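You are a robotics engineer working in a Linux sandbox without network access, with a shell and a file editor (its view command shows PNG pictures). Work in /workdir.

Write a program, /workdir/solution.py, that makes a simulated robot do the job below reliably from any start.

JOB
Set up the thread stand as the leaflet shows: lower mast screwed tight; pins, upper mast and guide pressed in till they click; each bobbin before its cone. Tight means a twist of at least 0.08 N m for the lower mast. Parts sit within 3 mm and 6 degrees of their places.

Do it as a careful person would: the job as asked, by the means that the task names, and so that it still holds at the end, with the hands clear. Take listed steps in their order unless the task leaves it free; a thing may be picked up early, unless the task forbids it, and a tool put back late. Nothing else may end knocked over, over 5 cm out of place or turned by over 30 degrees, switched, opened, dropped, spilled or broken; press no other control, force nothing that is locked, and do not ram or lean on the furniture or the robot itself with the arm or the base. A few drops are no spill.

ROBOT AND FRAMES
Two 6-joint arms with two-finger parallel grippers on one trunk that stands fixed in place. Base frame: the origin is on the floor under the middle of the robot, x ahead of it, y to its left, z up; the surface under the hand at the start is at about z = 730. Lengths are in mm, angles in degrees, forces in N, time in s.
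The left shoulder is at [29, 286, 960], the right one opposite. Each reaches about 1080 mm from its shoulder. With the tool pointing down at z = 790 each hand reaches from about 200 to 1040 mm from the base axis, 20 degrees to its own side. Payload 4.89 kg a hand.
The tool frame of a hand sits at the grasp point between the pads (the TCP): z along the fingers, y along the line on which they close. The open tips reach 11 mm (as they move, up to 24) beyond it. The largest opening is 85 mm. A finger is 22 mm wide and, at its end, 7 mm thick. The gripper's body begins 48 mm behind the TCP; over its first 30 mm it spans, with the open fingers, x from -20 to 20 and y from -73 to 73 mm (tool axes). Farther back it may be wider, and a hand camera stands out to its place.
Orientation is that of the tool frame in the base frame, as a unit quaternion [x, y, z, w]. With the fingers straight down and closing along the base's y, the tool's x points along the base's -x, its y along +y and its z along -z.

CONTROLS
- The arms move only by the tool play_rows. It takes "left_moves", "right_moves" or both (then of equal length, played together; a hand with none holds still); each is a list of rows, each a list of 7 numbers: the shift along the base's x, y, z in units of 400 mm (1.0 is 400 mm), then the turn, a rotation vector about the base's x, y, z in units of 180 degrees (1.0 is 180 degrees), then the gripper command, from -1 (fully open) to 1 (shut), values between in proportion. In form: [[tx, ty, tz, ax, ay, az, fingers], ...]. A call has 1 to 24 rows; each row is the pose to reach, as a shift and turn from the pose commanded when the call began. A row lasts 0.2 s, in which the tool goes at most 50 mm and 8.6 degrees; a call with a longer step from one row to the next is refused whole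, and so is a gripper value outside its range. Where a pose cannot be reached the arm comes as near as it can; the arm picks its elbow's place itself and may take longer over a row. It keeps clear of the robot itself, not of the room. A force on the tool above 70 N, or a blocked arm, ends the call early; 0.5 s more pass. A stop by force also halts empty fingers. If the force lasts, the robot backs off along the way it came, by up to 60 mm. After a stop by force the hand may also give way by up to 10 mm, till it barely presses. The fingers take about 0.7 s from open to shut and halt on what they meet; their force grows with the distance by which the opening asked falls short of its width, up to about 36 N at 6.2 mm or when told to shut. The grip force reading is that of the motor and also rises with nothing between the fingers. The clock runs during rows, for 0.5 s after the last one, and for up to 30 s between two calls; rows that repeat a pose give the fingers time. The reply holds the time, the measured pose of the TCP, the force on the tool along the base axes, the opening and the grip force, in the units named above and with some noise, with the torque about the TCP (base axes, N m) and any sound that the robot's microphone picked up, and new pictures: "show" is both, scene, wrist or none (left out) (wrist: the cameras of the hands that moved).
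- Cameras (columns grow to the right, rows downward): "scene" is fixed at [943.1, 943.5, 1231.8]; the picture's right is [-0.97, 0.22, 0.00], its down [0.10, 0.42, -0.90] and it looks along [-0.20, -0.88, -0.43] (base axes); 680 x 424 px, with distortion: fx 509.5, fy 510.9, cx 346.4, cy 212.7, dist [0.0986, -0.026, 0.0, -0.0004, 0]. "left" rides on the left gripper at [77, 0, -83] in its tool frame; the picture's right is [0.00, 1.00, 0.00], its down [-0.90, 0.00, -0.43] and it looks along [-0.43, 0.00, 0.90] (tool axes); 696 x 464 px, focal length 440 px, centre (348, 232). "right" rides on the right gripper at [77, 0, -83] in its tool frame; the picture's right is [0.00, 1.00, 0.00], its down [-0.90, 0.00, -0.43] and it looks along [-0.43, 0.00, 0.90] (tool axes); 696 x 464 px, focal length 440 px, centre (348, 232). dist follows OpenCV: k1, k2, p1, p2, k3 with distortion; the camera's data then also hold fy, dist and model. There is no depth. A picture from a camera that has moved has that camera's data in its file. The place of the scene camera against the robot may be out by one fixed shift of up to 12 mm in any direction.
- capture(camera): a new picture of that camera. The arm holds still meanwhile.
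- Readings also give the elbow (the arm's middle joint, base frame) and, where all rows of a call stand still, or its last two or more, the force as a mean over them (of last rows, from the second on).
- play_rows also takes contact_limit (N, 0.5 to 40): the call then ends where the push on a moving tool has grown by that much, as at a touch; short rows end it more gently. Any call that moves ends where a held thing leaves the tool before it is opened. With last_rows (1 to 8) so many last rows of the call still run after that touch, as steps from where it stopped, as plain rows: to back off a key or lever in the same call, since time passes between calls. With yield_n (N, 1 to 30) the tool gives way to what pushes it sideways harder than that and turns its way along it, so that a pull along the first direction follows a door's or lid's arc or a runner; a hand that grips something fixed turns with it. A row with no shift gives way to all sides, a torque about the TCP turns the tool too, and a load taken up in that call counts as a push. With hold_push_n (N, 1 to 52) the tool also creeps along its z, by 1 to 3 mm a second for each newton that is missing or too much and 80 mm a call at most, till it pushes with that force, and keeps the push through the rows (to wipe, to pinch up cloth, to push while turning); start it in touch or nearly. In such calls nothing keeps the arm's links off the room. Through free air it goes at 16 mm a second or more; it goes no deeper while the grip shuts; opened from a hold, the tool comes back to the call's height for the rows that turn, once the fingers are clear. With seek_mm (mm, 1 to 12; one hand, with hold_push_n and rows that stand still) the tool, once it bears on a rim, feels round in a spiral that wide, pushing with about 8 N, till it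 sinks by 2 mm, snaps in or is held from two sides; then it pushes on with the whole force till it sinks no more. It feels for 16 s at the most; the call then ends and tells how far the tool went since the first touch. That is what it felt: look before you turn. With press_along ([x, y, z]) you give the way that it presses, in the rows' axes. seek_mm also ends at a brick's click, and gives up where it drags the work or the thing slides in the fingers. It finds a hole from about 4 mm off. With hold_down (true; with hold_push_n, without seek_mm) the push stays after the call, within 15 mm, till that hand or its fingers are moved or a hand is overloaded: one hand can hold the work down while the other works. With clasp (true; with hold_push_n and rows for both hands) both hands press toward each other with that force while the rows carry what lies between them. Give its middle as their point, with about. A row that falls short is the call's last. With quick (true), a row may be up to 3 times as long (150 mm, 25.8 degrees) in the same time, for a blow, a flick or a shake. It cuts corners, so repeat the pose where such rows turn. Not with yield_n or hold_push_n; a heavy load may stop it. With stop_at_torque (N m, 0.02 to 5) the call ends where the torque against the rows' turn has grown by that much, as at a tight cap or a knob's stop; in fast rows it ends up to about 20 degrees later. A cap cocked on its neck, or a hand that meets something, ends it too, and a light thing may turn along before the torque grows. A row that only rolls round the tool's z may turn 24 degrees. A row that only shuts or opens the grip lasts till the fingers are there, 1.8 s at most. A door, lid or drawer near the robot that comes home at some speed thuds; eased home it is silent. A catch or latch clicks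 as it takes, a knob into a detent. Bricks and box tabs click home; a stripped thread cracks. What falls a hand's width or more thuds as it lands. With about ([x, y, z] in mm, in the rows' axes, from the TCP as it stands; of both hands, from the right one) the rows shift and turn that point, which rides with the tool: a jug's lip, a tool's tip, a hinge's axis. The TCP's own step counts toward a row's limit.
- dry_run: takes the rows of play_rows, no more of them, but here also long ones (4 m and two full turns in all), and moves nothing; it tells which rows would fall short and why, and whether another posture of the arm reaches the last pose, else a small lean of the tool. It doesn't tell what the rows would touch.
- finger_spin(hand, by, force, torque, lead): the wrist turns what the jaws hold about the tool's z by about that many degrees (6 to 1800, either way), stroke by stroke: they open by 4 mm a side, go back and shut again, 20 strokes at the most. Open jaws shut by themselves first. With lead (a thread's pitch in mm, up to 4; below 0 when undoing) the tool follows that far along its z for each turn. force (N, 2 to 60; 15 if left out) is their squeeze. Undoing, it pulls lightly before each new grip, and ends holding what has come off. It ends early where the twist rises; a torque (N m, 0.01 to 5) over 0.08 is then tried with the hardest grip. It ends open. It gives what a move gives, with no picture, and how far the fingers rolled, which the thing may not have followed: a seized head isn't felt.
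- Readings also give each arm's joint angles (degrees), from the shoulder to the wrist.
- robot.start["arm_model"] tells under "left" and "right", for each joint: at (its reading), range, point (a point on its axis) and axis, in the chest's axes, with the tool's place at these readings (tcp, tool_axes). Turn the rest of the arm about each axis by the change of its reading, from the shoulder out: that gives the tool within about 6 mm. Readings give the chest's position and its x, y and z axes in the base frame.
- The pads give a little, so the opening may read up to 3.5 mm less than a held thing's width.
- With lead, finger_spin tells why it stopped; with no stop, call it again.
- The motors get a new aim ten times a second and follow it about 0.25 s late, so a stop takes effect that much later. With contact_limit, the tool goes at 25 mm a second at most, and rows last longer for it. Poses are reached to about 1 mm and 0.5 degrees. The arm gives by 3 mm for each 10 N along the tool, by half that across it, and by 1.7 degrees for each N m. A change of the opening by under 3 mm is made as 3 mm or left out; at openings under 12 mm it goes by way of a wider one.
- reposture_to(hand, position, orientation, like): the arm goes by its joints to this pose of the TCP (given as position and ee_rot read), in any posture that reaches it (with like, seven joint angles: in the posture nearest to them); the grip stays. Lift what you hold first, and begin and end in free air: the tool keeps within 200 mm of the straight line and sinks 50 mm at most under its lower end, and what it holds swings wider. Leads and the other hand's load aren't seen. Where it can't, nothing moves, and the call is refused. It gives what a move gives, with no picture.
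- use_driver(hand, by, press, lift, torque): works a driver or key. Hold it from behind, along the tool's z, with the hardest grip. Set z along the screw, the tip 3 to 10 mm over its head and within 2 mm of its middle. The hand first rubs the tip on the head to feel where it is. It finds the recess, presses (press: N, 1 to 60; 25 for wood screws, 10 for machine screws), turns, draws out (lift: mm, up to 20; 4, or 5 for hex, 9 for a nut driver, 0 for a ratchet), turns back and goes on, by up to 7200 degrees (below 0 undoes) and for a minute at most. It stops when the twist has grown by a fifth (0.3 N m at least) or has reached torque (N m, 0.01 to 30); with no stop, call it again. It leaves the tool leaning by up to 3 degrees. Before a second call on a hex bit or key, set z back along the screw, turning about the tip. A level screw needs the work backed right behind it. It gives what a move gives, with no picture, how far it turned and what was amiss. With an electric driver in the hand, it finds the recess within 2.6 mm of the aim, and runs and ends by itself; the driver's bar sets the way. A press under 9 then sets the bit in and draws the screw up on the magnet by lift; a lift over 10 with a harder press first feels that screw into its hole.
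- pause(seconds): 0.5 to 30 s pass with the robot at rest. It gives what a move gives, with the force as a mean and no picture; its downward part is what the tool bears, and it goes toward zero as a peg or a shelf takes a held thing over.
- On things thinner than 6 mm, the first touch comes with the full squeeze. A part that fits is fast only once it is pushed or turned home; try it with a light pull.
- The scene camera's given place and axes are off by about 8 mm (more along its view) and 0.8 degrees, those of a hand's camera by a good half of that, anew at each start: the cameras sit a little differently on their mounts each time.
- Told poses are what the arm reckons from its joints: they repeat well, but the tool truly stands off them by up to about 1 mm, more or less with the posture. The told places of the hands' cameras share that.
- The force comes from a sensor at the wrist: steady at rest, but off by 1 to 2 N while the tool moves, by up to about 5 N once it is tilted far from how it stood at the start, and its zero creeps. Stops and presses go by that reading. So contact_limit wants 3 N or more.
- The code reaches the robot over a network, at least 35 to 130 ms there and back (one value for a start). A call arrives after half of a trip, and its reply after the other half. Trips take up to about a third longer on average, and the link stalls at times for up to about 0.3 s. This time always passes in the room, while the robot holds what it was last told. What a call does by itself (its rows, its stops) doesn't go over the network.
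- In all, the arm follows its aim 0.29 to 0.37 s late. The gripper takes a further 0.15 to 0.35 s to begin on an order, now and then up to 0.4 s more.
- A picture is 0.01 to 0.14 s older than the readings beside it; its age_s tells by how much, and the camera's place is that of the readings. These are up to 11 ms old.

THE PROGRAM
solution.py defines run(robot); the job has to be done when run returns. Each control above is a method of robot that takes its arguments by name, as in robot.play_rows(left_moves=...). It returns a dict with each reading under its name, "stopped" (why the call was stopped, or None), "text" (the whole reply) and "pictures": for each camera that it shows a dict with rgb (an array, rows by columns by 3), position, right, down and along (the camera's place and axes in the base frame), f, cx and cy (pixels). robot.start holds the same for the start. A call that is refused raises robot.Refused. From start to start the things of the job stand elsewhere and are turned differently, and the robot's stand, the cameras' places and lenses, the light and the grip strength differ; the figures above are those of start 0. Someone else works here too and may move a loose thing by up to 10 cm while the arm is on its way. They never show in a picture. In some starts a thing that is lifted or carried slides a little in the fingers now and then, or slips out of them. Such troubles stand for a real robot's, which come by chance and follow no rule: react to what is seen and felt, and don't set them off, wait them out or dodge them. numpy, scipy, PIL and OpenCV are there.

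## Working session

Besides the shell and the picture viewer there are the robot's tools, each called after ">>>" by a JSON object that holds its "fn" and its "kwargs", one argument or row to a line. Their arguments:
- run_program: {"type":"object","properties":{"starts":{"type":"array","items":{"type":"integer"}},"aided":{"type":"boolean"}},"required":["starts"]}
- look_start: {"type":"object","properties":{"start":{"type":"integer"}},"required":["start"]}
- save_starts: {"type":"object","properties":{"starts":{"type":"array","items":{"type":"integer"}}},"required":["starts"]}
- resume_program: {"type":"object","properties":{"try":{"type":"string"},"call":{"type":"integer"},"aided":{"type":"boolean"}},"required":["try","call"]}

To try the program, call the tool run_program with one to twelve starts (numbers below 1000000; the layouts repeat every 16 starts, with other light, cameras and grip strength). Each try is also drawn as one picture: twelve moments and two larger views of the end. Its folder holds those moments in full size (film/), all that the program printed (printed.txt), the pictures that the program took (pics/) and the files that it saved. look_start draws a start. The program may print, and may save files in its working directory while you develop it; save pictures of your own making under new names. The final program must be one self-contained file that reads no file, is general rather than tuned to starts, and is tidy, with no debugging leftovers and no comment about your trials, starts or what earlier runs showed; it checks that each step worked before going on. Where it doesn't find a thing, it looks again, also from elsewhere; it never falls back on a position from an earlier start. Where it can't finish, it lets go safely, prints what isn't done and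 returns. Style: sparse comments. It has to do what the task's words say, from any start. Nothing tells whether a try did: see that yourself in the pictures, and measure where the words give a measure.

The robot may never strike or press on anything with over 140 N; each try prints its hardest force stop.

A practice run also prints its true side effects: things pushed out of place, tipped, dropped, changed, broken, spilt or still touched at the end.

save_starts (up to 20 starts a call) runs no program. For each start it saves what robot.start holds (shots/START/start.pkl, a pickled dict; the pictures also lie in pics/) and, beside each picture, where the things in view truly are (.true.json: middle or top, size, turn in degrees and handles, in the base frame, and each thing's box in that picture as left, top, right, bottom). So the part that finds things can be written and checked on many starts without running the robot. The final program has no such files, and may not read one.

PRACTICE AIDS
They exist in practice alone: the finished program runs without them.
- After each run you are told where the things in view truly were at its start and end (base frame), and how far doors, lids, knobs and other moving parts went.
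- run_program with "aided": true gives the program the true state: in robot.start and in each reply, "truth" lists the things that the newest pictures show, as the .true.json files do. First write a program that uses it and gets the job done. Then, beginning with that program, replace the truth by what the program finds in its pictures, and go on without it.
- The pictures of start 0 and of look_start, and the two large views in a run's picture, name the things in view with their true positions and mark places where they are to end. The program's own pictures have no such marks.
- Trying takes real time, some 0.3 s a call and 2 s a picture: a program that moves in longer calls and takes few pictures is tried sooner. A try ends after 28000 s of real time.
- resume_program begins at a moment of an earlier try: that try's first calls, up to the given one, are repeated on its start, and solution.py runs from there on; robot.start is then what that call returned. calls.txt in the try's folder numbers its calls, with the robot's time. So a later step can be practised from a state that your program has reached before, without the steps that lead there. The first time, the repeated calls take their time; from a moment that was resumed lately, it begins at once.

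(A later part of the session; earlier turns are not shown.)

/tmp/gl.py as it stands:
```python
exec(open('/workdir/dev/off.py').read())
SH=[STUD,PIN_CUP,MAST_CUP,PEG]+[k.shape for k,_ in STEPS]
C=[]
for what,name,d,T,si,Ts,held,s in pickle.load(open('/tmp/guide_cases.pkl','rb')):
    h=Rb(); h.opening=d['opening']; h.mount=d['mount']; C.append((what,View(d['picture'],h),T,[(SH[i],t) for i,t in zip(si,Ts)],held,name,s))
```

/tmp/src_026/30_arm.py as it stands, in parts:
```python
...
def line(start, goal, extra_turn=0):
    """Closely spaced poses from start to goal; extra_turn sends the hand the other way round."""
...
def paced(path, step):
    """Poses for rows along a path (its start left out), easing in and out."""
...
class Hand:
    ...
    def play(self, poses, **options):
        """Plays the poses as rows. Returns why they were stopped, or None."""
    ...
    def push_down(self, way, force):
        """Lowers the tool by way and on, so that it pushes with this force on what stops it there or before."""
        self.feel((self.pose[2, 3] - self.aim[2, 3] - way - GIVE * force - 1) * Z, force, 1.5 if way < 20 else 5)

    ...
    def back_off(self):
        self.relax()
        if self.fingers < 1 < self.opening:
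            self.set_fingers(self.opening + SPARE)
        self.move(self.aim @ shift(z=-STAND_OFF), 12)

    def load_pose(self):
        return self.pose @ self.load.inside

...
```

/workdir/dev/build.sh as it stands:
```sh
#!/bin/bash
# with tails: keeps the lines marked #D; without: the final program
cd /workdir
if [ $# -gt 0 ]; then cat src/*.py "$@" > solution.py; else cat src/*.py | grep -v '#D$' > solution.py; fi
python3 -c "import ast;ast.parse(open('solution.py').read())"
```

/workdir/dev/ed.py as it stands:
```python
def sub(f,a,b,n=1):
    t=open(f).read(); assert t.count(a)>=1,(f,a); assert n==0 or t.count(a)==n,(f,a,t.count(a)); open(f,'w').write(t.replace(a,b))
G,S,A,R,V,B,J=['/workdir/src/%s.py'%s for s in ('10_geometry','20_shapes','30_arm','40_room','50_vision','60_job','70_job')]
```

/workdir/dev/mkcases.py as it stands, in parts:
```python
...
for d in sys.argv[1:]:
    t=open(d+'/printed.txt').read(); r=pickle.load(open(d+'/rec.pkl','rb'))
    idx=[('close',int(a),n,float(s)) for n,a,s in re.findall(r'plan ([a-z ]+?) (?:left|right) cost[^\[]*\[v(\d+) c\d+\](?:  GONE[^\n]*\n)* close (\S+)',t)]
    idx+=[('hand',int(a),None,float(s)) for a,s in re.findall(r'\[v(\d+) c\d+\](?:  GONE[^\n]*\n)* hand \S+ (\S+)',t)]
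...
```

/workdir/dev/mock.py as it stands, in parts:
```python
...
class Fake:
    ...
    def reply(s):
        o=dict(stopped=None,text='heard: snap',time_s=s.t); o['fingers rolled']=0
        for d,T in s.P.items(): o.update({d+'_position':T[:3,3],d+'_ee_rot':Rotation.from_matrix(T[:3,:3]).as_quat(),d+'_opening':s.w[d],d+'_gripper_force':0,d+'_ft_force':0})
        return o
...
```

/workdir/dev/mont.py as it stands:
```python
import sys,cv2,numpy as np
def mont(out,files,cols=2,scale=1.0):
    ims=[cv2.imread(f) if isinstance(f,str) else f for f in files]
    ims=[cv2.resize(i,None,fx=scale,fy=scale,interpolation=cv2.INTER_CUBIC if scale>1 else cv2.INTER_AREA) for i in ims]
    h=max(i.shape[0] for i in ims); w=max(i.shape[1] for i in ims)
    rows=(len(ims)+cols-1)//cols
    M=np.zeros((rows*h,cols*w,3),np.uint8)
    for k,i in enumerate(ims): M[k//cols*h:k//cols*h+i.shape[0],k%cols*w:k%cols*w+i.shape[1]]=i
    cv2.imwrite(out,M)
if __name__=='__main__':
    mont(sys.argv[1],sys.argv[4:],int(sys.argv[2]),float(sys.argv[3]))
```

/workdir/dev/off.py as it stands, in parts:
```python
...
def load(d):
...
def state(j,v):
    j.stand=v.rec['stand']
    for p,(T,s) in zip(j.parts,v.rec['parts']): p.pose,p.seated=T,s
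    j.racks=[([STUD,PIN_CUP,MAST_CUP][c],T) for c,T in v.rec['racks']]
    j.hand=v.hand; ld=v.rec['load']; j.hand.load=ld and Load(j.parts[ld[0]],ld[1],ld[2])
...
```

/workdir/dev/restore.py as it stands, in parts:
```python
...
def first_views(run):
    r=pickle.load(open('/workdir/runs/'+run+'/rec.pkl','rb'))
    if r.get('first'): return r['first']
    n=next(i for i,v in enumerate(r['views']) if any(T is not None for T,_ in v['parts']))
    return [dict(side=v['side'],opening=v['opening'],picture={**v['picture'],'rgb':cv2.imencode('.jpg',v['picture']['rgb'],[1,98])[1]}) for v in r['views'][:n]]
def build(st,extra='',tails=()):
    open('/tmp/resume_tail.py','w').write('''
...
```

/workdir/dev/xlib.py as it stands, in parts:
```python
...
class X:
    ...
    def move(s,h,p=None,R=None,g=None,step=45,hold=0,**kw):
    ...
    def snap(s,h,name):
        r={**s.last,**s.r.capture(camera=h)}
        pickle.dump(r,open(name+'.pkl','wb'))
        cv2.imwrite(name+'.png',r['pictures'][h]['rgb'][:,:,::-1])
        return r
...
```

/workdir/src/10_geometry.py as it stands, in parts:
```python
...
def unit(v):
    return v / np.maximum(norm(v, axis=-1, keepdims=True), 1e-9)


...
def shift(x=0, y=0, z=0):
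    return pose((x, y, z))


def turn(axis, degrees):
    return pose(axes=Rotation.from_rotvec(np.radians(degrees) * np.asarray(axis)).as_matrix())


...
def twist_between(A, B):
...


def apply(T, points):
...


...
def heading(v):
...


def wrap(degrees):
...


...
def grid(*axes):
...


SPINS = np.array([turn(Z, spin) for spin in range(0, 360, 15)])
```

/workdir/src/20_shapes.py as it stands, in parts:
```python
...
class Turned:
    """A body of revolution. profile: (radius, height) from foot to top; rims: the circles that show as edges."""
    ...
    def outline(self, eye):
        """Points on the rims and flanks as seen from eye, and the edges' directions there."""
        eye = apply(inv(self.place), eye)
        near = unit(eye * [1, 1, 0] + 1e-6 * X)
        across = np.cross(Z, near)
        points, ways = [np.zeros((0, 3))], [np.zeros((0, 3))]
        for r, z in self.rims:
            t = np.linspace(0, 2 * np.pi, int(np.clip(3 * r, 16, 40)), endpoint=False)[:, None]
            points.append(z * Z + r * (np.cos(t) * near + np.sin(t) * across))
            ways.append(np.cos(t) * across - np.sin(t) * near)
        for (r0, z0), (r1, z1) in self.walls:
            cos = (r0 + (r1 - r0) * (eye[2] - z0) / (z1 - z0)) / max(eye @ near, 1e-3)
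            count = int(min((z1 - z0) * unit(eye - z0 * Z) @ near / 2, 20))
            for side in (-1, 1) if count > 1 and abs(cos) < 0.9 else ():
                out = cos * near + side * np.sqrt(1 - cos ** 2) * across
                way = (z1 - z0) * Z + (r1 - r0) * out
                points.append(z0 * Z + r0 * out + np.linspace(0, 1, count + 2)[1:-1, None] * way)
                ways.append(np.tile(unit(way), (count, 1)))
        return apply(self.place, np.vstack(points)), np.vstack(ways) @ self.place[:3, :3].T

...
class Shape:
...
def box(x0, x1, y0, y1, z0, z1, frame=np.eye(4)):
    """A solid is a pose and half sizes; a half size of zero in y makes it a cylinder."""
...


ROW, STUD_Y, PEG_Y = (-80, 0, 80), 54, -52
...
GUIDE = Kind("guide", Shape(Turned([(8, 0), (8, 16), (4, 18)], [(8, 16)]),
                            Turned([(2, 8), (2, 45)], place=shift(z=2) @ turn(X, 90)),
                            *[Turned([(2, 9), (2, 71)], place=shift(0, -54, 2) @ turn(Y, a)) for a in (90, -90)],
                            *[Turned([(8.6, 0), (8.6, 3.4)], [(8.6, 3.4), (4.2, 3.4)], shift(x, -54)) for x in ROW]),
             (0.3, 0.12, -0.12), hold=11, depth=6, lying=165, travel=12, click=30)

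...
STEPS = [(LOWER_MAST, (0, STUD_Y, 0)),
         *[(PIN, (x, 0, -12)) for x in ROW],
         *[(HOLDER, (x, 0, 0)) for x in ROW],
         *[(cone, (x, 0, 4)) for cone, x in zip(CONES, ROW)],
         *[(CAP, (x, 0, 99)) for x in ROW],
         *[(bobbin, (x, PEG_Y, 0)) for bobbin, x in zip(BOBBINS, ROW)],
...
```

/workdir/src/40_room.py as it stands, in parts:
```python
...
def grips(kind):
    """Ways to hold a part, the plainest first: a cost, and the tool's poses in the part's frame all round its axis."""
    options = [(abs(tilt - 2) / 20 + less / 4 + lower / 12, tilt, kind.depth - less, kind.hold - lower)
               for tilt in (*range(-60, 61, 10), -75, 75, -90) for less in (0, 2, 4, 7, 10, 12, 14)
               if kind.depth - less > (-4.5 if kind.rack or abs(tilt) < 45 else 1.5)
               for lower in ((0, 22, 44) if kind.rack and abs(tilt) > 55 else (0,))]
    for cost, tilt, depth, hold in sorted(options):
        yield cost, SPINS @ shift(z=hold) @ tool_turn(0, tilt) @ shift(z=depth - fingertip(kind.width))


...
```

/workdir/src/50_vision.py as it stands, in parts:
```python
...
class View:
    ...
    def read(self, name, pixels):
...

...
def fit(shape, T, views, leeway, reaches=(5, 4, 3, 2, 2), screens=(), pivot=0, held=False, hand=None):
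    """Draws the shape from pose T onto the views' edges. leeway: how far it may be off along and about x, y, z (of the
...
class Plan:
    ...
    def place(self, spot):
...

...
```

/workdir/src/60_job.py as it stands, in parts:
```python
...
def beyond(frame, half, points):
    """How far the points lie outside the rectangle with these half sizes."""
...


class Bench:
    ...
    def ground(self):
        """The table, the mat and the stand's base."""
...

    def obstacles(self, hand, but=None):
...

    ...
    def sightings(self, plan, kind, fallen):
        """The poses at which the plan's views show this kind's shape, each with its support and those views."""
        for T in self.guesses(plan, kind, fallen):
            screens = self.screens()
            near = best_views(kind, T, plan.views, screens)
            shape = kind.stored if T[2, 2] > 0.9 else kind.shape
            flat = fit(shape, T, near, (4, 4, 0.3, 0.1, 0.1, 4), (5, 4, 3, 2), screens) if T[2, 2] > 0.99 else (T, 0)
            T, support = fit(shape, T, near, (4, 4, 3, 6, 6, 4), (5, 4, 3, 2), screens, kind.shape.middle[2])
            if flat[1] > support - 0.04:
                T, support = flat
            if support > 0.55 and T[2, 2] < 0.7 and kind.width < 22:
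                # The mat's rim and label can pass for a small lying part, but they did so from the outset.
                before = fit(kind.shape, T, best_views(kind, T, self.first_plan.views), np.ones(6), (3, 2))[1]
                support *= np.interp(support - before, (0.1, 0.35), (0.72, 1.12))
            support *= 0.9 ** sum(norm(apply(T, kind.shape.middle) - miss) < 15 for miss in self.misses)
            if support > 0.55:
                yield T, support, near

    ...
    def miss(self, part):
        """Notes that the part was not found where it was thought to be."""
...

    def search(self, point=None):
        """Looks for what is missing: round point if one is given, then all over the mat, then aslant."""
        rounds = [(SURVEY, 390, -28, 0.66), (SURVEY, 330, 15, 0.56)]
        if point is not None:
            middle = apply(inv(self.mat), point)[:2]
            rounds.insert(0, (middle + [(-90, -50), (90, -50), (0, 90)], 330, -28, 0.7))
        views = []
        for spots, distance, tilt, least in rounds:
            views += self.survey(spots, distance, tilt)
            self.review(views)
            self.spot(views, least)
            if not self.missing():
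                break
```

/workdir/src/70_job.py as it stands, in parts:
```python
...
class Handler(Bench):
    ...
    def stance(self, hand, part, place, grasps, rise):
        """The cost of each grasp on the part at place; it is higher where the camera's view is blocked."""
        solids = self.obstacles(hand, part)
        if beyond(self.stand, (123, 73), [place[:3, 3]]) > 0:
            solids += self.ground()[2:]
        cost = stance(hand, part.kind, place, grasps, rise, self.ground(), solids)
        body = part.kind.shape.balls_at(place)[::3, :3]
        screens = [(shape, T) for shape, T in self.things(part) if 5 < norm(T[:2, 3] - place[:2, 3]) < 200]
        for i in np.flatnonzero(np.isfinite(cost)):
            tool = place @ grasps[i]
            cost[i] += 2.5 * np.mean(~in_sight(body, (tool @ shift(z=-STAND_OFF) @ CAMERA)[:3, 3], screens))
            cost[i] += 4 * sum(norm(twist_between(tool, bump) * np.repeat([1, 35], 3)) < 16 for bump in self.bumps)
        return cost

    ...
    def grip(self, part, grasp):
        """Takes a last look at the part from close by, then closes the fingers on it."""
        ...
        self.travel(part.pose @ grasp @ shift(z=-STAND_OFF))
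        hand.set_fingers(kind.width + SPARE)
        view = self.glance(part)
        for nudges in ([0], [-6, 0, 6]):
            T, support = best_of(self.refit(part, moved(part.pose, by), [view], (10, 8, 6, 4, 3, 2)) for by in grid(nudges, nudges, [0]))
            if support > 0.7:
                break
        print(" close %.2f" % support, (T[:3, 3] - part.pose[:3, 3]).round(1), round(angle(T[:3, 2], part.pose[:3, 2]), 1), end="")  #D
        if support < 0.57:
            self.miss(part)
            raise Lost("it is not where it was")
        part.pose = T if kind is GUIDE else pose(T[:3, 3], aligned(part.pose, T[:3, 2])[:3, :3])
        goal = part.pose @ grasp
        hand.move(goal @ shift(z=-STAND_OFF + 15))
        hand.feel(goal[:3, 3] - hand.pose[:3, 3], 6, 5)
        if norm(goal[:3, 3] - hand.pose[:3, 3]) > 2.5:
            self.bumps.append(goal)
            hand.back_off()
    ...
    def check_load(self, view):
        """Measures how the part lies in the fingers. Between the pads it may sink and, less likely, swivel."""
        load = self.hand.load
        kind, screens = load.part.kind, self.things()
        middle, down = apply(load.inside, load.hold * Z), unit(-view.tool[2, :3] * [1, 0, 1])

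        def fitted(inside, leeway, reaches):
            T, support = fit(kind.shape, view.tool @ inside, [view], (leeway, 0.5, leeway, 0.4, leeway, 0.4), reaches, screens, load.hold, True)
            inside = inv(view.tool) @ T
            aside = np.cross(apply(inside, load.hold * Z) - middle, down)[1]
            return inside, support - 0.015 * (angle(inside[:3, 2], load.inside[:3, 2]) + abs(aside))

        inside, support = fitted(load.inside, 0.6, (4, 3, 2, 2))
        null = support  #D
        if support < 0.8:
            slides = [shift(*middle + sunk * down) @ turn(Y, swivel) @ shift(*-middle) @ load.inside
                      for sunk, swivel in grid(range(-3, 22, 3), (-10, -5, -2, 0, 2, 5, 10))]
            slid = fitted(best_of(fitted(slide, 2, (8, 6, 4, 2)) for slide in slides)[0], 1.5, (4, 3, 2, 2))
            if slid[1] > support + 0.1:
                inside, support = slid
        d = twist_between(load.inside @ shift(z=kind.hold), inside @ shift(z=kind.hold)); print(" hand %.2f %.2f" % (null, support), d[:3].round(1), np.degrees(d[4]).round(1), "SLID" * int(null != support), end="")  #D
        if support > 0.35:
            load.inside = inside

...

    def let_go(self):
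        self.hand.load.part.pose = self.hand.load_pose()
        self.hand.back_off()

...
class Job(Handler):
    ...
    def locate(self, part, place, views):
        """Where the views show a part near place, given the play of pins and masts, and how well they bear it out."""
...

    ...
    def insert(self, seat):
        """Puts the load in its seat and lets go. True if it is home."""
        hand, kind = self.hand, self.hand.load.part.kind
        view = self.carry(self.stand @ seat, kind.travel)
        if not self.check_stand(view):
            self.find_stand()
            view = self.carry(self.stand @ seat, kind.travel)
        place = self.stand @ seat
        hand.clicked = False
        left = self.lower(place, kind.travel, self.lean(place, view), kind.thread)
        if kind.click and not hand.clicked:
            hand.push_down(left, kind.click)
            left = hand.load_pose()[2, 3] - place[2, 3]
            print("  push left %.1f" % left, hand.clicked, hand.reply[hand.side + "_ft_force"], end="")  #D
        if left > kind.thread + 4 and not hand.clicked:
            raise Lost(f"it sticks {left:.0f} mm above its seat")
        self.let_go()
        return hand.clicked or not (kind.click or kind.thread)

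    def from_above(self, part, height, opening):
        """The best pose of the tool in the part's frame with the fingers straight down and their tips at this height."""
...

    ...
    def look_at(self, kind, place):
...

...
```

View /workdir/pics/a.png

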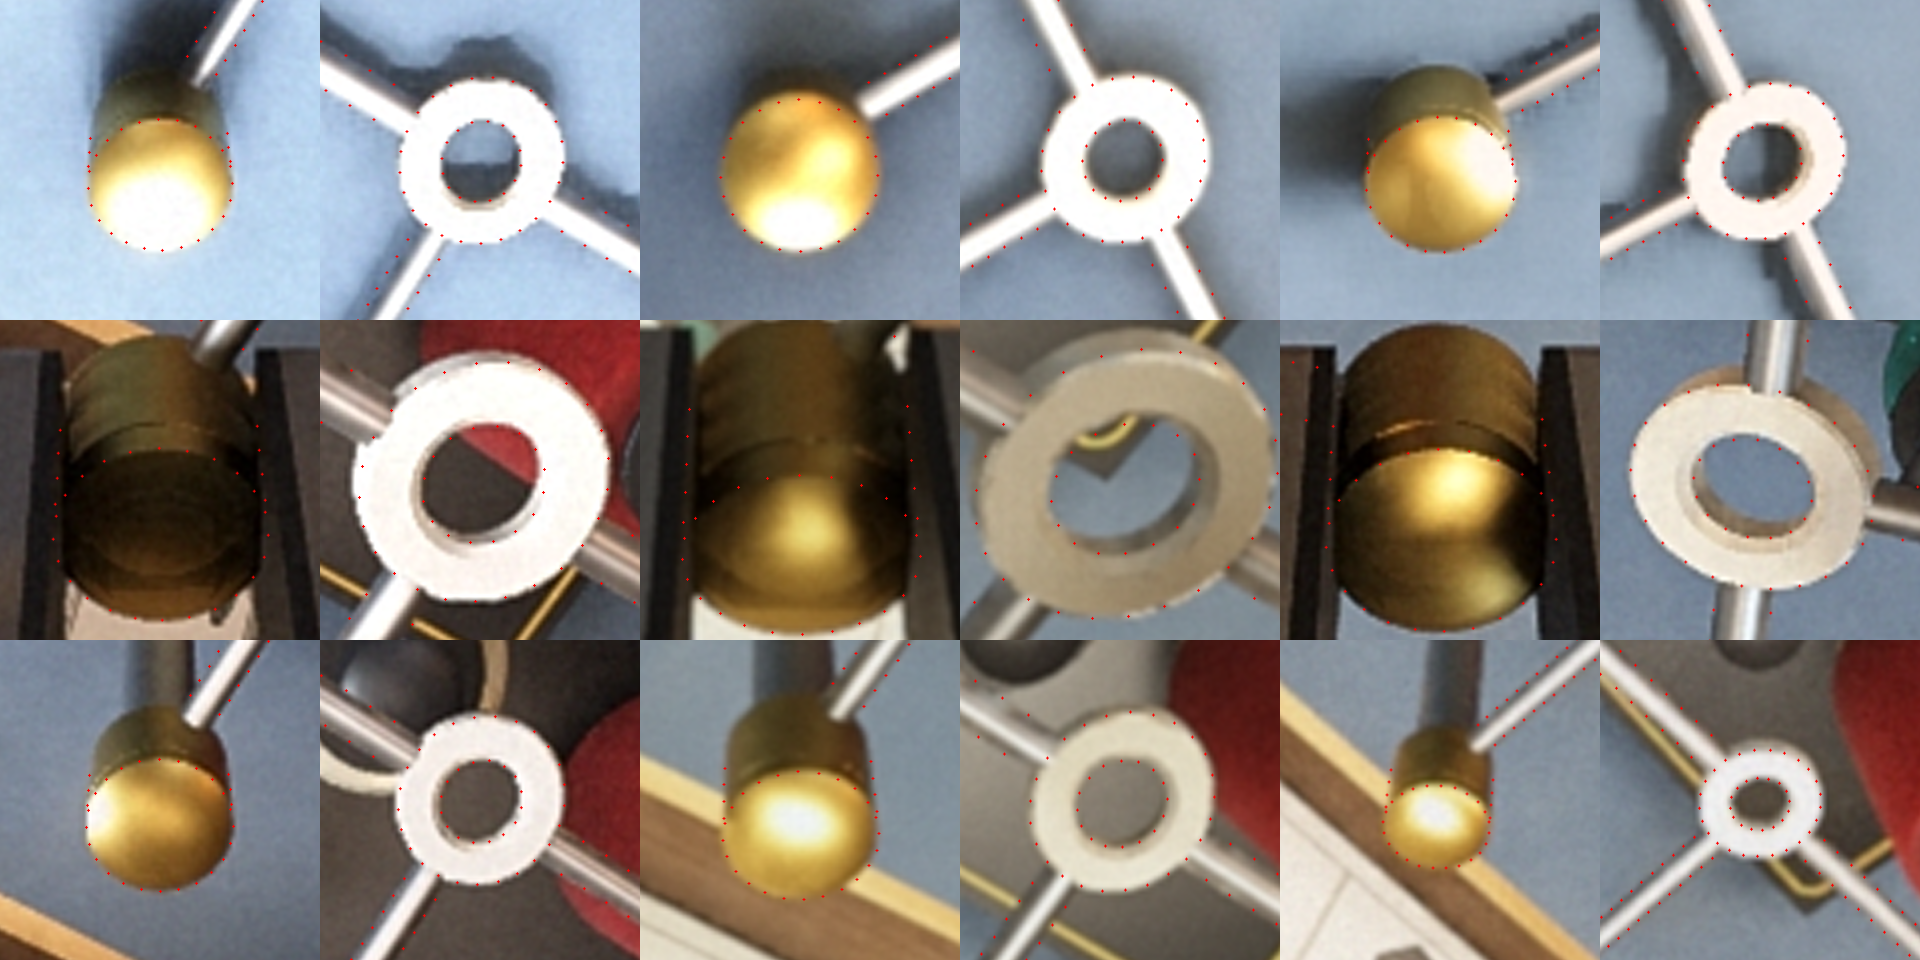

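```bash
cd /workdir; python3 - <<'EOF'
exec(open('/workdir/dev/ed.py').read())
sub(S,"unit(eye - z0 * Z) @ near / 2, 20))","unit(eye - z0 * Z) @ near / 2, 5 * r0, 20))")
EOF
cat > /tmp/g5.py <<'EOF'
exec(open('/tmp/gl.py').read())
def mk(r,z,ro=8.6,ri=4.2,h=3.4,hr=8,hh=16):
    return Shape(Turned([(hr, 0), (hr, hh), (4, 18)], [(hr, hh)]),Turned([(r, 8), (r, 45)], place=shift(z=z) @ turn(X, 90)),*[Turned([(r, 9), (r, 71)], place=shift(0, -54, z) @ turn(Y, a)) for a in (90, -90)],*[Turned([(ro, 0), (ro, h)], [(ro, h), (ri, h)], shift(x, -54)) for x in ROW])
def score(S):
    o={}
    for n,v,T,sc,held,*_ in C: o.setdefault(n,[]).append(fit(S,T,[v],(1,1,.2,.1,.1,1) if n=='close' else (.6,.5,.6,.4,.6,.4) if held else (1,1,.3,.7,.7,1),(3,2,2),sc,11,held=held)[1])
    return {k:(round(float(np.mean(x)),2),round(float(np.min(x)),2)) for k,x in o.items()}
for a in [(2,2),(1.7,2),(1.5,2),(1.3,2),(1.5,2.5),(1.2,2.6),(1.5,2,8.5),(1.5,2,8.4),(1.5,2,8.6,4.1),(1.5,2,8.6,4.3),(1.5,2,8.6,4.2,3.8),(1.5,2,8.6,4.2,3.4,7.8),(1.5,2,8.6,4.2,3.4,8,15.5)]: print(a,score(mk(*a)))
EOF
python3 /tmp/g5.py
```

```text
(2, 2) {'close': (0.7, 0.42), 'hand': (0.79, 0.69), 'seat': (0.79, 0.71)}
(1.7, 2) {'close': (0.75, 0.38), 'hand': (0.72, 0.59), 'seat': (0.78, 0.68)}
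(1.5, 2) {'close': (0.77, 0.35), 'hand': (0.68, 0.62), 'seat': (0.78, 0.69)}
(1.3, 2) {'close': (0.79, 0.33), 'hand': (0.69, 0.6), 'seat': (0.81, 0.71)}
(1.5, 2.5) {'close': (0.77, 0.35), 'hand': (0.7, 0.57), 'seat': (0.78, 0.7)}
(1.2, 2.6) {'close': (0.8, 0.34), 'hand': (0.71, 0.62), 'seat': (0.82, 0.71)}
(1.5, 2, 8.5) {'close': (0.76, 0.35), 'hand': (0.67, 0.6), 'seat': (0.77, 0.68)}
(1.5, 2, 8.4) {'close': (0.73, 0.36), 'hand': (0.66, 0.55), 'seat': (0.75, 0.67)}
(1.5, 2, 8.6, 4.1) {'close': (0.78, 0.35), 'hand': (0.67, 0.61), 'seat': (0.78, 0.7)}
(1.5, 2, 8.6, 4.3) {'close': (0.77, 0.35), 'hand': (0.69, 0.63), 'seat': (0.78, 0.69)}
(1.5, 2, 8.6, 4.2, 3.8) {'close': (0.78, 0.35), 'hand': (0.69, 0.62), 'seat': (0.79, 0.69)}
(1.5, 2, 8.6, 4.2, 3.4, 7.8) {'close': (0.77, 0.37), 'hand': (0.68, 0.58), 'seat': (0.78, 0.68)}
(1.5, 2, 8.6, 4.2, 3.4, 8, 15.5) {'close': (0.77, 0.35), 'hand': (0.68, 0.62), 'seat': (0.78, 0.7)}
```

```bash
cd /workdir; cat >> /tmp/g5.py <<'EOF'
EOF
sed -i '$d' /tmp/g5.py; cat >> /tmp/g5.py <<'EOF'
for a in [(2,2),(1.9,2,8.6,4.2,3.7),(1.8,2,8.6,4.2,3.7)]:
    S=mk(*a); print(a,score(S),sorted((round(float(fit(S,T,[v],(1,1,.2,.1,.1,1),(3,2,2),sc,11)[1]),2),nm[-2:]) for n,v,T,sc,held,nm,_ in C if n=='close')[:8])
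EOF
python3 /tmp/g5.py
```

```text
(2, 2) {'close': (0.7, 0.42), 'hand': (0.79, 0.69), 'seat': (0.79, 0.71)} [(0.42, '94'), (0.46, '94'), (0.59, '94'), (0.61, '94'), (0.65, '95'), (0.66, '72'), (0.67, '84'), (0.71, '87')]
(1.9, 2, 8.6, 4.2, 3.7) {'close': (0.73, 0.41), 'hand': (0.78, 0.64), 'seat': (0.79, 0.72)} [(0.41, '94'), (0.47, '94'), (0.65, '94'), (0.65, '94'), (0.7, '72'), (0.71, '95'), (0.72, '74'), (0.72, '84')]
(1.8, 2, 8.6, 4.2, 3.7) {'close': (0.74, 0.41), 'hand': (0.75, 0.62), 'seat': (0.78, 0.7)} [(0.41, '94'), (0.48, '94'), (0.67, '94'), (0.67, '94'), (0.72, '72'), (0.73, '95'), (0.74, '74'), (0.75, '84')]
```

```bash
cd /workdir; cat dev/resume.py; tail -5 runs/028_start89/calls.txt | cut -c1-200; sed -n 1,3p runs/028_start89/calls.txt | cut -c1-200
```

```text
#!/usr/bin/env python3
"""resume.py RUN STEP [extra tail]: builds solution.py that goes on before step STEP (index into that run's states); prints the call to resume from"""
import sys
from restore import *
run,step=sys.argv[1],int(sys.argv[2]); r=pickle.load(open('/workdir/runs/'+run+'/rec.pkl','rb'))
st=next(s for s in r['states'] if sum(x for _,x in s['parts'])==step)
build({**st,'first':first_views(run),'reply':[o for n,k,o in r['log'][:st['call']] if 'left_position' in o][-1]},tails=sys.argv[3:])
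print('resume from call',st['call'],'(+ the calls that run itself repeated)')
333 786.3 s play_rows
334 786.4 s capture
335 790.5 s play_rows
336 790.6 s capture
337 797.8 s play_rows
1 4.2 s play_rows
2 8.1 s play_rows
3 8.2 s capture
```

```bash
cd /workdir; cat dev/restore.py; cat > /tmp/e3.py <<'EOF'
exec(open('/workdir/dev/ed.py').read())
sub(S,"Turned([(2, 8), (2, 45)]","Turned([(1.9, 8), (1.9, 45)]")
sub(S,"Turned([(2, 9), (2, 71)]","Turned([(1.9, 9), (1.9, 71)]")
sub(S,"[(8.6, 0), (8.6, 3.4)], [(8.6, 3.4), (4.2, 3.4)]","[(8.6, 0), (8.6, 3.7)], [(8.6, 3.7), (4.2, 3.7)]")
sub(S,"hold=11, depth=6, lying=165","hold=11.5, depth=6, lying=165")
sub(J,'''        solids = self.obstacles(hand, part)
        if beyond(self.stand, (123, 73), [place[:3, 3]]) > 0:
            solids += self.ground()[2:]
        cost = stance(hand, part.kind, place, grasps, rise, self.ground(), solids)
''','''        solids, ground = self.obstacles(hand, part), self.ground()
        if beyond(self.stand, (123, 73), [place[:3, 3]]) > 0:
            solids += ground[2:]
        if part.kind is GUIDE:
            # The closing fingertips must pass above its arm.
            ground.append(box(-30, 30, -30, 30, 0, 3.5, place))
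        cost = stance(hand, part.kind, place, grasps, rise, ground, solids)
''')
sub(R,'''    for cost, tilt, depth, hold in sorted(options):
        yield cost, SPINS @''','''    spins = SPINS[SPINS[:, 1, 0] < -0.2] if kind is GUIDE else SPINS    # the guide's arm stays in the camera's view
    for cost, tilt, depth, hold in sorted(options):
        yield cost, spins @''')
sub(J,'''        if support < 0.57:
            self.miss(part)''','''        if support < (0.44 if self.missed(kind, T) else 0.54):
            self.miss(part)''')
sub(B,'''            support *= 0.9 ** sum(norm(apply(T, kind.shape.middle) - miss) < 15 for miss in self.misses)
''','''            support *= 0.9 ** self.missed(kind, T)
''')
sub(B,'''    def search(self, point=None):''','''    def missed(self, kind, T):
        """How often a part has been looked for in vain at T."""
        return sum(norm(apply(T, kind.shape.middle) - miss) < 15 for miss in self.misses)

    def search(self, point=None):''')
sub(J,'''        """Measures how the part lies in the fingers. Between the pads it may sink and, less likely, swivel."""''',
      '''        """Measures how the part lies in the fingers. Between the pads it may sink, roll and, less likely, swivel."""''')
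sub(J,'''            slides = [shift(*middle + sunk * down) @ turn(Y, swivel) @ shift(*-middle) @ load.inside
                      for sunk, swivel in grid(range(-3, 22, 3), (-10, -5, -2, 0, 2, 5, 10))]
''','''            sinks, rolls = (range(0, 7, 3), range(-15, 16, 3)) if kind is GUIDE else (range(-3, 22, 3), [0])
            slides = [shift(*middle + sunk * down) @ turn(Y, swivel) @ shift(*-middle) @ load.inside @ turn(Z, roll)
                      for sunk, swivel, roll in grid(sinks, (-10, -5, -2, 0, 2, 5, 10), rolls)]
''')
sub(J,'''        if kind.click and not hand.clicked:
            hand.push_down(left, kind.click)
''','''        if kind is GUIDE:
            self.square(place)
        if kind.click and not hand.clicked:
            hand.push_down(left, kind.click)
''')
sub(J,'''    def let_go(self):''','''    def square(self, place):
        """Turns the load about its axis until it points the way place does."""
        hand = self.hand
        self.check_load(hand.snap())
        T = hand.load_pose()
        off = wrap(heading(place[:3, 0]) - heading(T[:3, 0]))
        print("  square %.1f" % off, end="")  #D
        if abs(off) > 1:
            hand.play(paced(line(hand.aim, T @ turn(Z, off) @ inv(T) @ hand.aim), 5), stop_at_torque=0.06)

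    def let_go(self):''')
EOF
python3 /tmp/e3.py; cat > /tmp/t.py <<'EOF'
exec(open('/workdir/dev/off.py').read())
c,g=next(grips(GUIDE)); print([round(heading(-inv(T)[:3,1])) for T in g])
for d,i in (('028_start109',96),('028_start89',85),('028_start95',94),('027_start84',96)):
    j,V,r=load('runs/'+d); v=V[i]; state(j,v); a=j.hand.load.inside; t=time.time(); j.check_load(v); print(np.degrees(twist_between(a,j.hand.load.inside)[3:]),time.time()-t)
EOF
python3 /tmp/t.py
```

```text
"""helpers for building resuming solutions"""
import pickle,base64,subprocess,cv2
def first_views(run):
    r=pickle.load(open('/workdir/runs/'+run+'/rec.pkl','rb'))
    if r.get('first'): return r['first']
    n=next(i for i,v in enumerate(r['views']) if any(T is not None for T,_ in v['parts']))
    return [dict(side=v['side'],opening=v['opening'],picture={**v['picture'],'rgb':cv2.imencode('.jpg',v['picture']['rgb'],[1,98])[1]}) for v in r['views'][:n]]
def build(st,extra='',tails=()):
    open('/tmp/resume_tail.py','w').write('''
import base64 as _b
_ST=_pk.loads(_b.b64decode(%r))
_FIRST.extend(_ST['first'])
def _bearings(self):
    self.mat,self.stand=_ST['mat'],_ST['stand']; self.racks=[([STUD,PIN_CUP,MAST_CUP][c],T) for c,T in _ST['racks']]
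    for p,(T,s) in zip(self.parts,_ST['parts']): p.pose,p.seated=T,s
    for h in self.hands:
        h.mount,h.calibrated,h.fingers=_ST['mounts'][h.side],_ST['cal'][h.side],_ST['fingers'][h.side]
        if h.side==_ST['side']: self.hand=h
    V=[]
    for v in _ST['first']:
        w=View({**v['picture'],'rgb':cv2.imdecode(v['picture']['rgb'],1)},self.hands[v['side']=='right']); w.opening=v['opening']; V.append(w)
    self.first_plan=Plan(V,self.mat@shift(0,45),(500,270),2)
Job.get_bearings=_bearings
_note=Hand.note
def _note2(self,reply,aim=None):
    if self.side+'_opening' not in reply: reply={**_ST['reply'],**{k:v for k,v in reply.items() if k=='pictures'}}
    return _note(self,reply,aim)
Hand.note=_note2
'''%(base64.b64encode(pickle.dumps(st)),)+extra)
    subprocess.check_call(['/workdir/dev/build.sh','dev/rec.py','/tmp/resume_tail.py',*tails])
[105, 120, 135, 150, 165, 180, -165, -150, -135, -120, -105]
 hand 0.39 0.80 [ 1.3  0.1 -0.6] -0.1 SLID[-0.16 -0.08 -2.22] 4.203459739685059
 hand 0.38 0.75 [-0.2 -0.4 -0.2] -1.9 SLID[-0.82 -1.86 -4.53] 4.405828475952148
 hand 0.70 0.70 [0.4 0.  0. ] -0.1 [ 0.21 -0.12 -0.05] 4.404709577560425
 hand 0.68 0.68 [ 0.3 -0.4  0.3] -0.0 [-0.22 -0.04  0.34] 4.507517576217651
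```

```bash
cd /workdir; sed -i 's/SPINS\[SPINS\[:, 1, 0\] < -0.2\]/SPINS[SPINS[:, 1, 0] > 0.2]/' src/40_room.py; cat > /tmp/mk.py <<'EOF'
import sys; sys.path.insert(0,'/workdir/dev')
from restore import *
run='028_start89'; r=pickle.load(open('/workdir/runs/'+run+'/rec.pkl','rb'))
st=r['states'][-1]; v=r['views'][-1]
st={**st,'stand':v['stand'],'parts':[(T,True) for T,_ in v['parts']],'first':first_views(run)[:1],'reply':[o for n,k,o in r['log'] if 'left_position' in o][-1],'fingers':{'left':32,'right':85}}
build(st,'''
def _asm(j):
    part=j.parts[-1]; hand=j.hand; place=j.stand@shift(*STEPS[-1][1])
    def yaw():
        T,s=j.locate(part,place,j.look_at(GUIDE,place)); print('YAW',round(s,2),wrap(heading(T[:3,0])-heading(place[:3,0]))); return T
    T=yaw()
    for by,tq in ((-5,.06),(-4,.12)):
        part.pose=T
        j.grip(part,j.from_above(part,7.5,16))
        P=part.pose
        st=hand.play(paced(line(hand.aim,P@turn(Z,by)@inv(P)@hand.aim),5)*1+[P@turn(Z,by)@inv(P)@hand.aim]*2,stop_at_torque=tq)
        print(st,hand.reply['text'])
        hand.back_off()
        T=yaw()
Job.assemble=_asm
''')
EOF
python3 /tmp/mk.py
```

```text
(no output)
```

>>> {"fn": "resume_program", "kwargs": {
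  "try": "028_start89",
  "call": 337
}}

```text
start 89: the program ran to its end; ended at 859 s after 29 calls; force stops 0; side effects: none; picture: runs/029_start89/film.png
truly, at the start (base frame, mm): stand base middle [744.0, 86.0, 754.0], turned -134.0 degrees; cone holder middle [852.0, 251.0, 759.0], turned -46.0 degrees; red thread cone middle [589.0, -27.0, 786.0], turned -82.0 degrees; spool cap middle [665.0, 191.0, 749.0], turned -156.0 degrees; red wound bobbin middle [886.0, 47.0, 745.0], turned -134.0 degrees; cone holder middle [801.0, 344.0, 759.0], turned -179.0 degrees; cream thread cone middle [721.0, 251.0, 786.0], turned -157.0 degrees; spool cap middle [648.0, -65.0, 749.0], turned 19.0 degrees; cream wound bobbin middle [764.0, -81.0, 745.0], turned 149.0 degrees; cone holder middle [1019.0, 337.0, 759.0], turned 163.0 degrees; teal thread cone middle [915.0, 200.0, 786.0], turned -146.0 degrees; spool cap middle [629.0, 145.0, 749.0], turned -107.0 degrees; teal wound bobbin middle [845.0, 4.0, 745.0], turned -134.0 degrees; spool pin middle [1056.0, 210.0, 802.0], turned -134.0 degrees; spool pin middle [1018.0, 170.0, 802.0], turned -134.0 degrees; spool pin middle [980.0, 131.0, 802.0], turned -134.0 degrees
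truly, at the end (base frame, mm): stand base middle [745.0, 86.0, 754.0], turned -134.0 degrees; cone holder middle [689.0, 29.0, 775.0], turned 13.0 degrees; red thread cone middle [801.0, 144.0, 806.0], turned -71.0 degrees; spool cap middle [801.0, 144.0, 864.0], turned -156.0 degrees; red wound bobbin middle [762.0, 180.0, 761.0], turned 154.0 degrees; cone holder middle [800.0, 144.0, 775.0], turned -179.0 degrees; cream thread cone middle [745.0, 86.0, 806.0], turned -113.0 degrees; spool cap middle [746.0, 86.0, 864.0], turned 34.0 degrees; cream wound bobbin middle [707.0, 122.0, 761.0], turned 133.0 degrees; cone holder middle [745.0, 86.0, 775.0], turned 118.0 degrees; teal thread cone middle [689.0, 29.0, 806.0], turned -146.0 degrees; spool cap middle [690.0, 29.0, 864.0], turned -123.0 degrees; teal wound bobbin middle [652.0, 65.0, 761.0], turned -148.0 degrees; lower mast middle [784.0, 49.0, 805.0], turned -117.0 degrees; upper mast middle [784.0, 49.0, 893.0], turned -107.0 degrees; thread guide middle [763.0, 67.0, 948.0], turned -132.0 degrees
 [v0 c2] [v1 c4]YAW 0.77 4.86635629929367
 [v2 c6] close 0.83 [-0.1 -0.   0. ] 0.4 grip 16.0/16.0 43N
  !! 10 stopped in row 2 (left hand): the torque grew by the amount asked; the commanded pose is now the measured one
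stopped in row 2 (left hand): the torque grew by the amount asked; the commanded pose is now the measured one time_s: 818.5
left_position: [783.4, 48.5, 971.2]
left_ee_rot: [0.463, 0.887, -0.002, -0.002]
left_ft_force: [0.9, 0.5, 0.6]
left_ft_torque: [-0.06, 0.0, -0.05]
left_opening: 16.0
left_gripper_force: 43.2
left_joint angles: [17.7, 47.3, 0.0, 47.7, 94.8, 89.8, -37.4]
left_elbow: [356.0, 318.8, 1247.9]
right_position: [342.6, -702.9, 1129.9]
right_ee_rot: [0.382, 0.924, 0.0, 0.0]
right_ft_force: [-1.0, -0.2, -0.3]
right_ft_torque: [0.01, -0.16, 0.0]
right_opening: 85.2
right_gripper_force: 0.2
right_joint angles: [-64.6, -15.7, 0.0, 105.3, 89.6, 90.0, -19.7]
right_elbow: [16.9, -313.0, 1369.1]
left joints allow a turn about the tool's z of: [130.0, -210.0]
chest position: [-0.0, 0.1, 959.8]
chest axes: [[1.0, 0.0, 0.0], [0.0, 1.0, 0.0], [0.0, 0.0, 1.0]]
stopped in row 2 (left hand): the torque grew by the amount asked; the commanded pose is now the measured one
 [v3 c14] [v4 c16]YAW 0.73 4.115172506542621
 [v5 c18] close 0.81 [-0.4 -0.3 -0.8] 0.1 grip 15.5/16.0 42N
None time_s: 842.8
left_position: [783.0, 48.4, 970.2]
left_ee_rot: [0.601, 0.8, -0.003, 0.001]
left_ft_force: [3.1, 0.1, 0.2]
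left_mean force: [2.47, 0.01, 0.18]
left_ft_torque: [0.02, -0.03, 0.02]
left_opening: 15.5
left_gripper_force: 42.6
left_joint angles: [17.6, 47.1, 0.0, 48.4, 95.5, 89.7, -56.2]
left_elbow: [353.9, 318.8, 1249.0]
right_position: [342.6, -702.9, 1129.9]
right_ee_rot: [0.382, 0.924, 0.0, 0.0]
right_ft_force: [-0.8, 0.1, -0.2]
right_mean force: [-0.9, -0.22, -0.09]
right_ft_torque: [-0.03, -0.12, 0.01]
right_opening: 85.2
right_gripper_force: 0.2
right_joint angles: [-64.6, -15.7, 0.0, 105.3, 89.6, 90.0, -19.7]
right_elbow: [16.9, -313.0, 1369.1]
left joints allow a turn about the tool's z of: [110.0, -230.0]
chest position: [0.1, 0.1, 959.8]
chest axes: [[1.0, 0.0, -0.0001], [0.0, 1.0, 0.0], [0.0001, 0.0, 1.0]]
 [v6 c26] [v7 c28]YAW 0.76 1.8068723645474734
real 57 s, cpu 10 s
```

```bash
cd /workdir; python3 - <<'EOF'
exec(open('/workdir/dev/ed.py').read())
sub(J,'''        if kind is GUIDE:
            self.square(place)
        if kind.click and not hand.clicked:
''','''        if kind.click and not hand.clicked:
            if kind is GUIDE:
                self.square(place)
''')
sub(J,"            hand.play(paced(line(hand.aim, T @ turn(Z, off) @ inv(T) @ hand.aim), 5), stop_at_torque=0.06)","            hand.move(T @ turn(Z, off) @ inv(T) @ hand.aim)")
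EOF
cat > /tmp/p1.py <<'EOF'
exec(open('/workdir/dev/off.py').read())
import re
out=[]
for f in sorted(glob.glob('dev/cases/*.pkl')):
    name=os.path.basename(f)[:-4]; r=pickle.load(open('runs/'+name+'/rec.pkl','rb')); t=open('runs/'+name+'/printed.txt').read()
    for l in t.splitlines():
        if 'sunk' not in l: continue
        pre=l[:l.index('sunk')]; m=re.findall(r'\[v(\d+) c',pre)
        if not m: continue
        v=r['views'][int(m[-1])]
        if not v['load']: continue
        kind=STEPS[v['load'][0]][0]; y=v['aim'][:3,1]; R=turn(Z,heading(y)-90)[:2,:2]
        for k,(s,o) in enumerate(re.findall(r'sunk (\S+) \[(.*?)\]',l)):
            out.append((name,kind.name.split()[-1] if 'mast' not in kind.name else kind.name,k,float(s),np.array(o.split(),float)@R,v['side']))
pickle.dump(out,open('/tmp/probes.pkl','wb'))
for k in dict.fromkeys(o[1] for o in out):
    ok=np.array([o[4] for o in out if o[1]==k and o[3]>3.6]); n=[o[2] for o in out if o[1]==k and o[3]>3.6]
    print(k,len(ok),'mean',ok.mean(0).round(2),'sd',ok.std(0).round(2),np.bincount(n))
im=np.full((800,800,3),255,np.uint8)
for a in range(-3,4): cv2.line(im,(400+a*120,0),(400+a*120,800),(200,200,200)); cv2.line(im,(0,400+a*120),(800,400+a*120),(200,200,200))
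for o in out:
    if o[1]=='bobbin':
        c=(int(400+120*o[4][0]+np.random.randn()*2),int(400-120*o[4][1]+np.random.randn()*2)); cv2.circle(im,c,5,(0,160,0) if o[3]>3.6 else (0,0,255),-1 if o[2]==0 else 2)
cv2.imwrite('pics/a.png',im)
EOF
python3 /tmp/p1.py
```

```text
lower mast 16 mean [0.03 0.15] sd [0.3  0.35] [16]
pin 51 mean [-0.03  0.06] sd [0.71 0.23] [42  4  2  0  2  0  0  0  0  1]
holder 51 mean [ 0.05 -0.1 ] sd [0.44 0.33] [51]
cone 49 mean [0.03 0.  ] sd [0.34 0.32] [49]
cap 51 mean [0.02 0.1 ] sd [0.37 0.37] [51]
bobbin 48 mean [-0.18  0.08] sd [0.51 0.42] [29 10  4  1  2  0  0  1  0  0  0  1]
upper mast 16 mean [ 0.14 -0.03] sd [0.37 0.37] [13  0  1  0  0  1  1]
guide 15 mean [0.12 0.1 ] sd [0.26 0.24] [14  0  1]
```

View /workdir/pics/a.png

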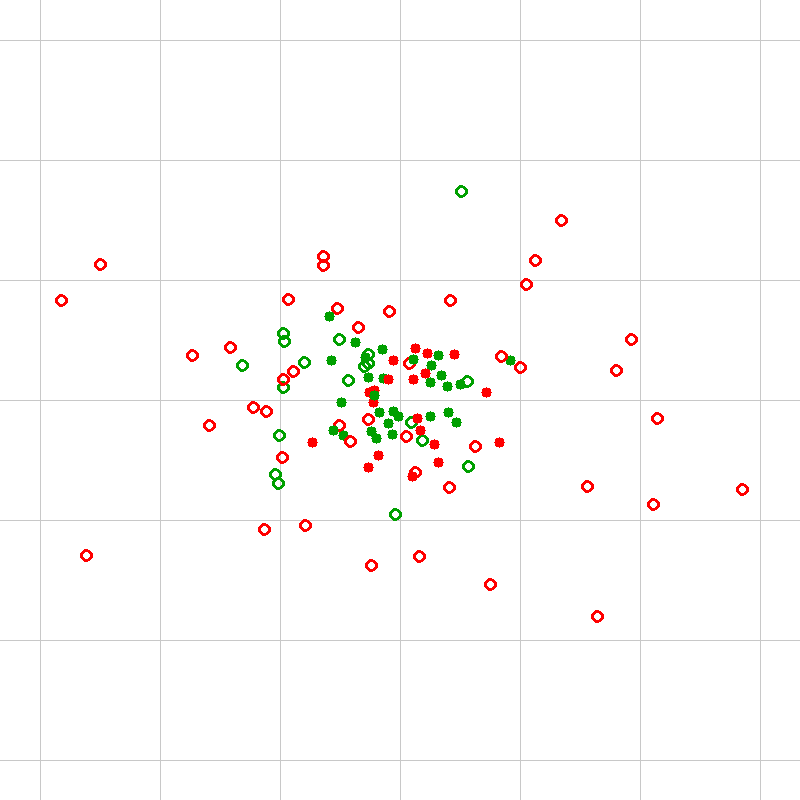

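```bash
cd /workdir; for d in runs/0{12,13,14,15,16,17,18,19,20,21,22,23,24,26,27,28}_*; do [ -f $d/printed.txt ] || continue; n=$(grep -c "OK t" $d/printed.txt); e=$(grep -o "[a-z ]*: it slipped[a-z ]*\|left the tool\|heard: [a-z ,]*thud[a-z ]*\|GONE [a-z ]*\|[a-z ]*: it is not where it was\|SLID" $d/printed.txt | sort | uniq -c | tr -s ' ' | tr '\n' ';'); echo "$d steps $n $e"; done
```

```text
runs/012_start0 steps 16 
runs/013_start0 steps 0  1 SLID;
runs/014_start0 steps 5 
runs/015_start1 steps 14  2 SLID;
runs/016_start13 steps 16  3 SLID;
runs/017_start49 steps 3  1 pin: it is not where it was;
runs/018_start54 steps 0  4 heard: thud;
runs/018_start56 steps 0  4 heard: thud;
runs/019_start56 steps 0  4 heard: thud; 1 heard: thud, thud, thud;
runs/020_start56 steps 6 
runs/021_start20 steps 15  1 red cone: it is not where it was;
runs/021_start29 steps 18  3 SLID;
runs/021_start31 steps 18 
runs/022_start20 steps 0 
runs/023_start31 steps 0 
runs/024_start31 steps 0 
runs/026_start64 steps 18 
runs/026_start65 steps 0 
runs/026_start66 steps 18 
runs/026_start67 steps 0 
runs/026_start68 steps 0 
runs/026_start69 steps 18 
runs/026_start70 steps 0 
runs/026_start72 steps 18  1 SLID;
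runs/026_start73 steps 0 
runs/026_start74 steps 18  1 SLID; 1 cap: it slipped out of the fingers; 1 heard: thud; 1 left the tool;
runs/026_start76 steps 0 
runs/026_start77 steps 0 
runs/027_start81 steps 18  1 SLID;
runs/027_start83 steps 18 
runs/027_start84 steps 18  1 GONE red bobbin ;
runs/027_start86 steps 18  1 GONE cap ; 1 GONE red bobbin ;
runs/027_start87 steps 18 
runs/027_start93 steps 7  2 GONE red bobbin ;
runs/028_start109 steps 18  3 SLID;
runs/028_start89 steps 18 
runs/028_start91 steps 18 
runs/028_start92 steps 18  1 SLID;
runs/028_start94 steps 17  1 GONE teal bobbin ; 2 SLID; 4 guide: it is not where it was;
runs/028_start95 steps 18 
```

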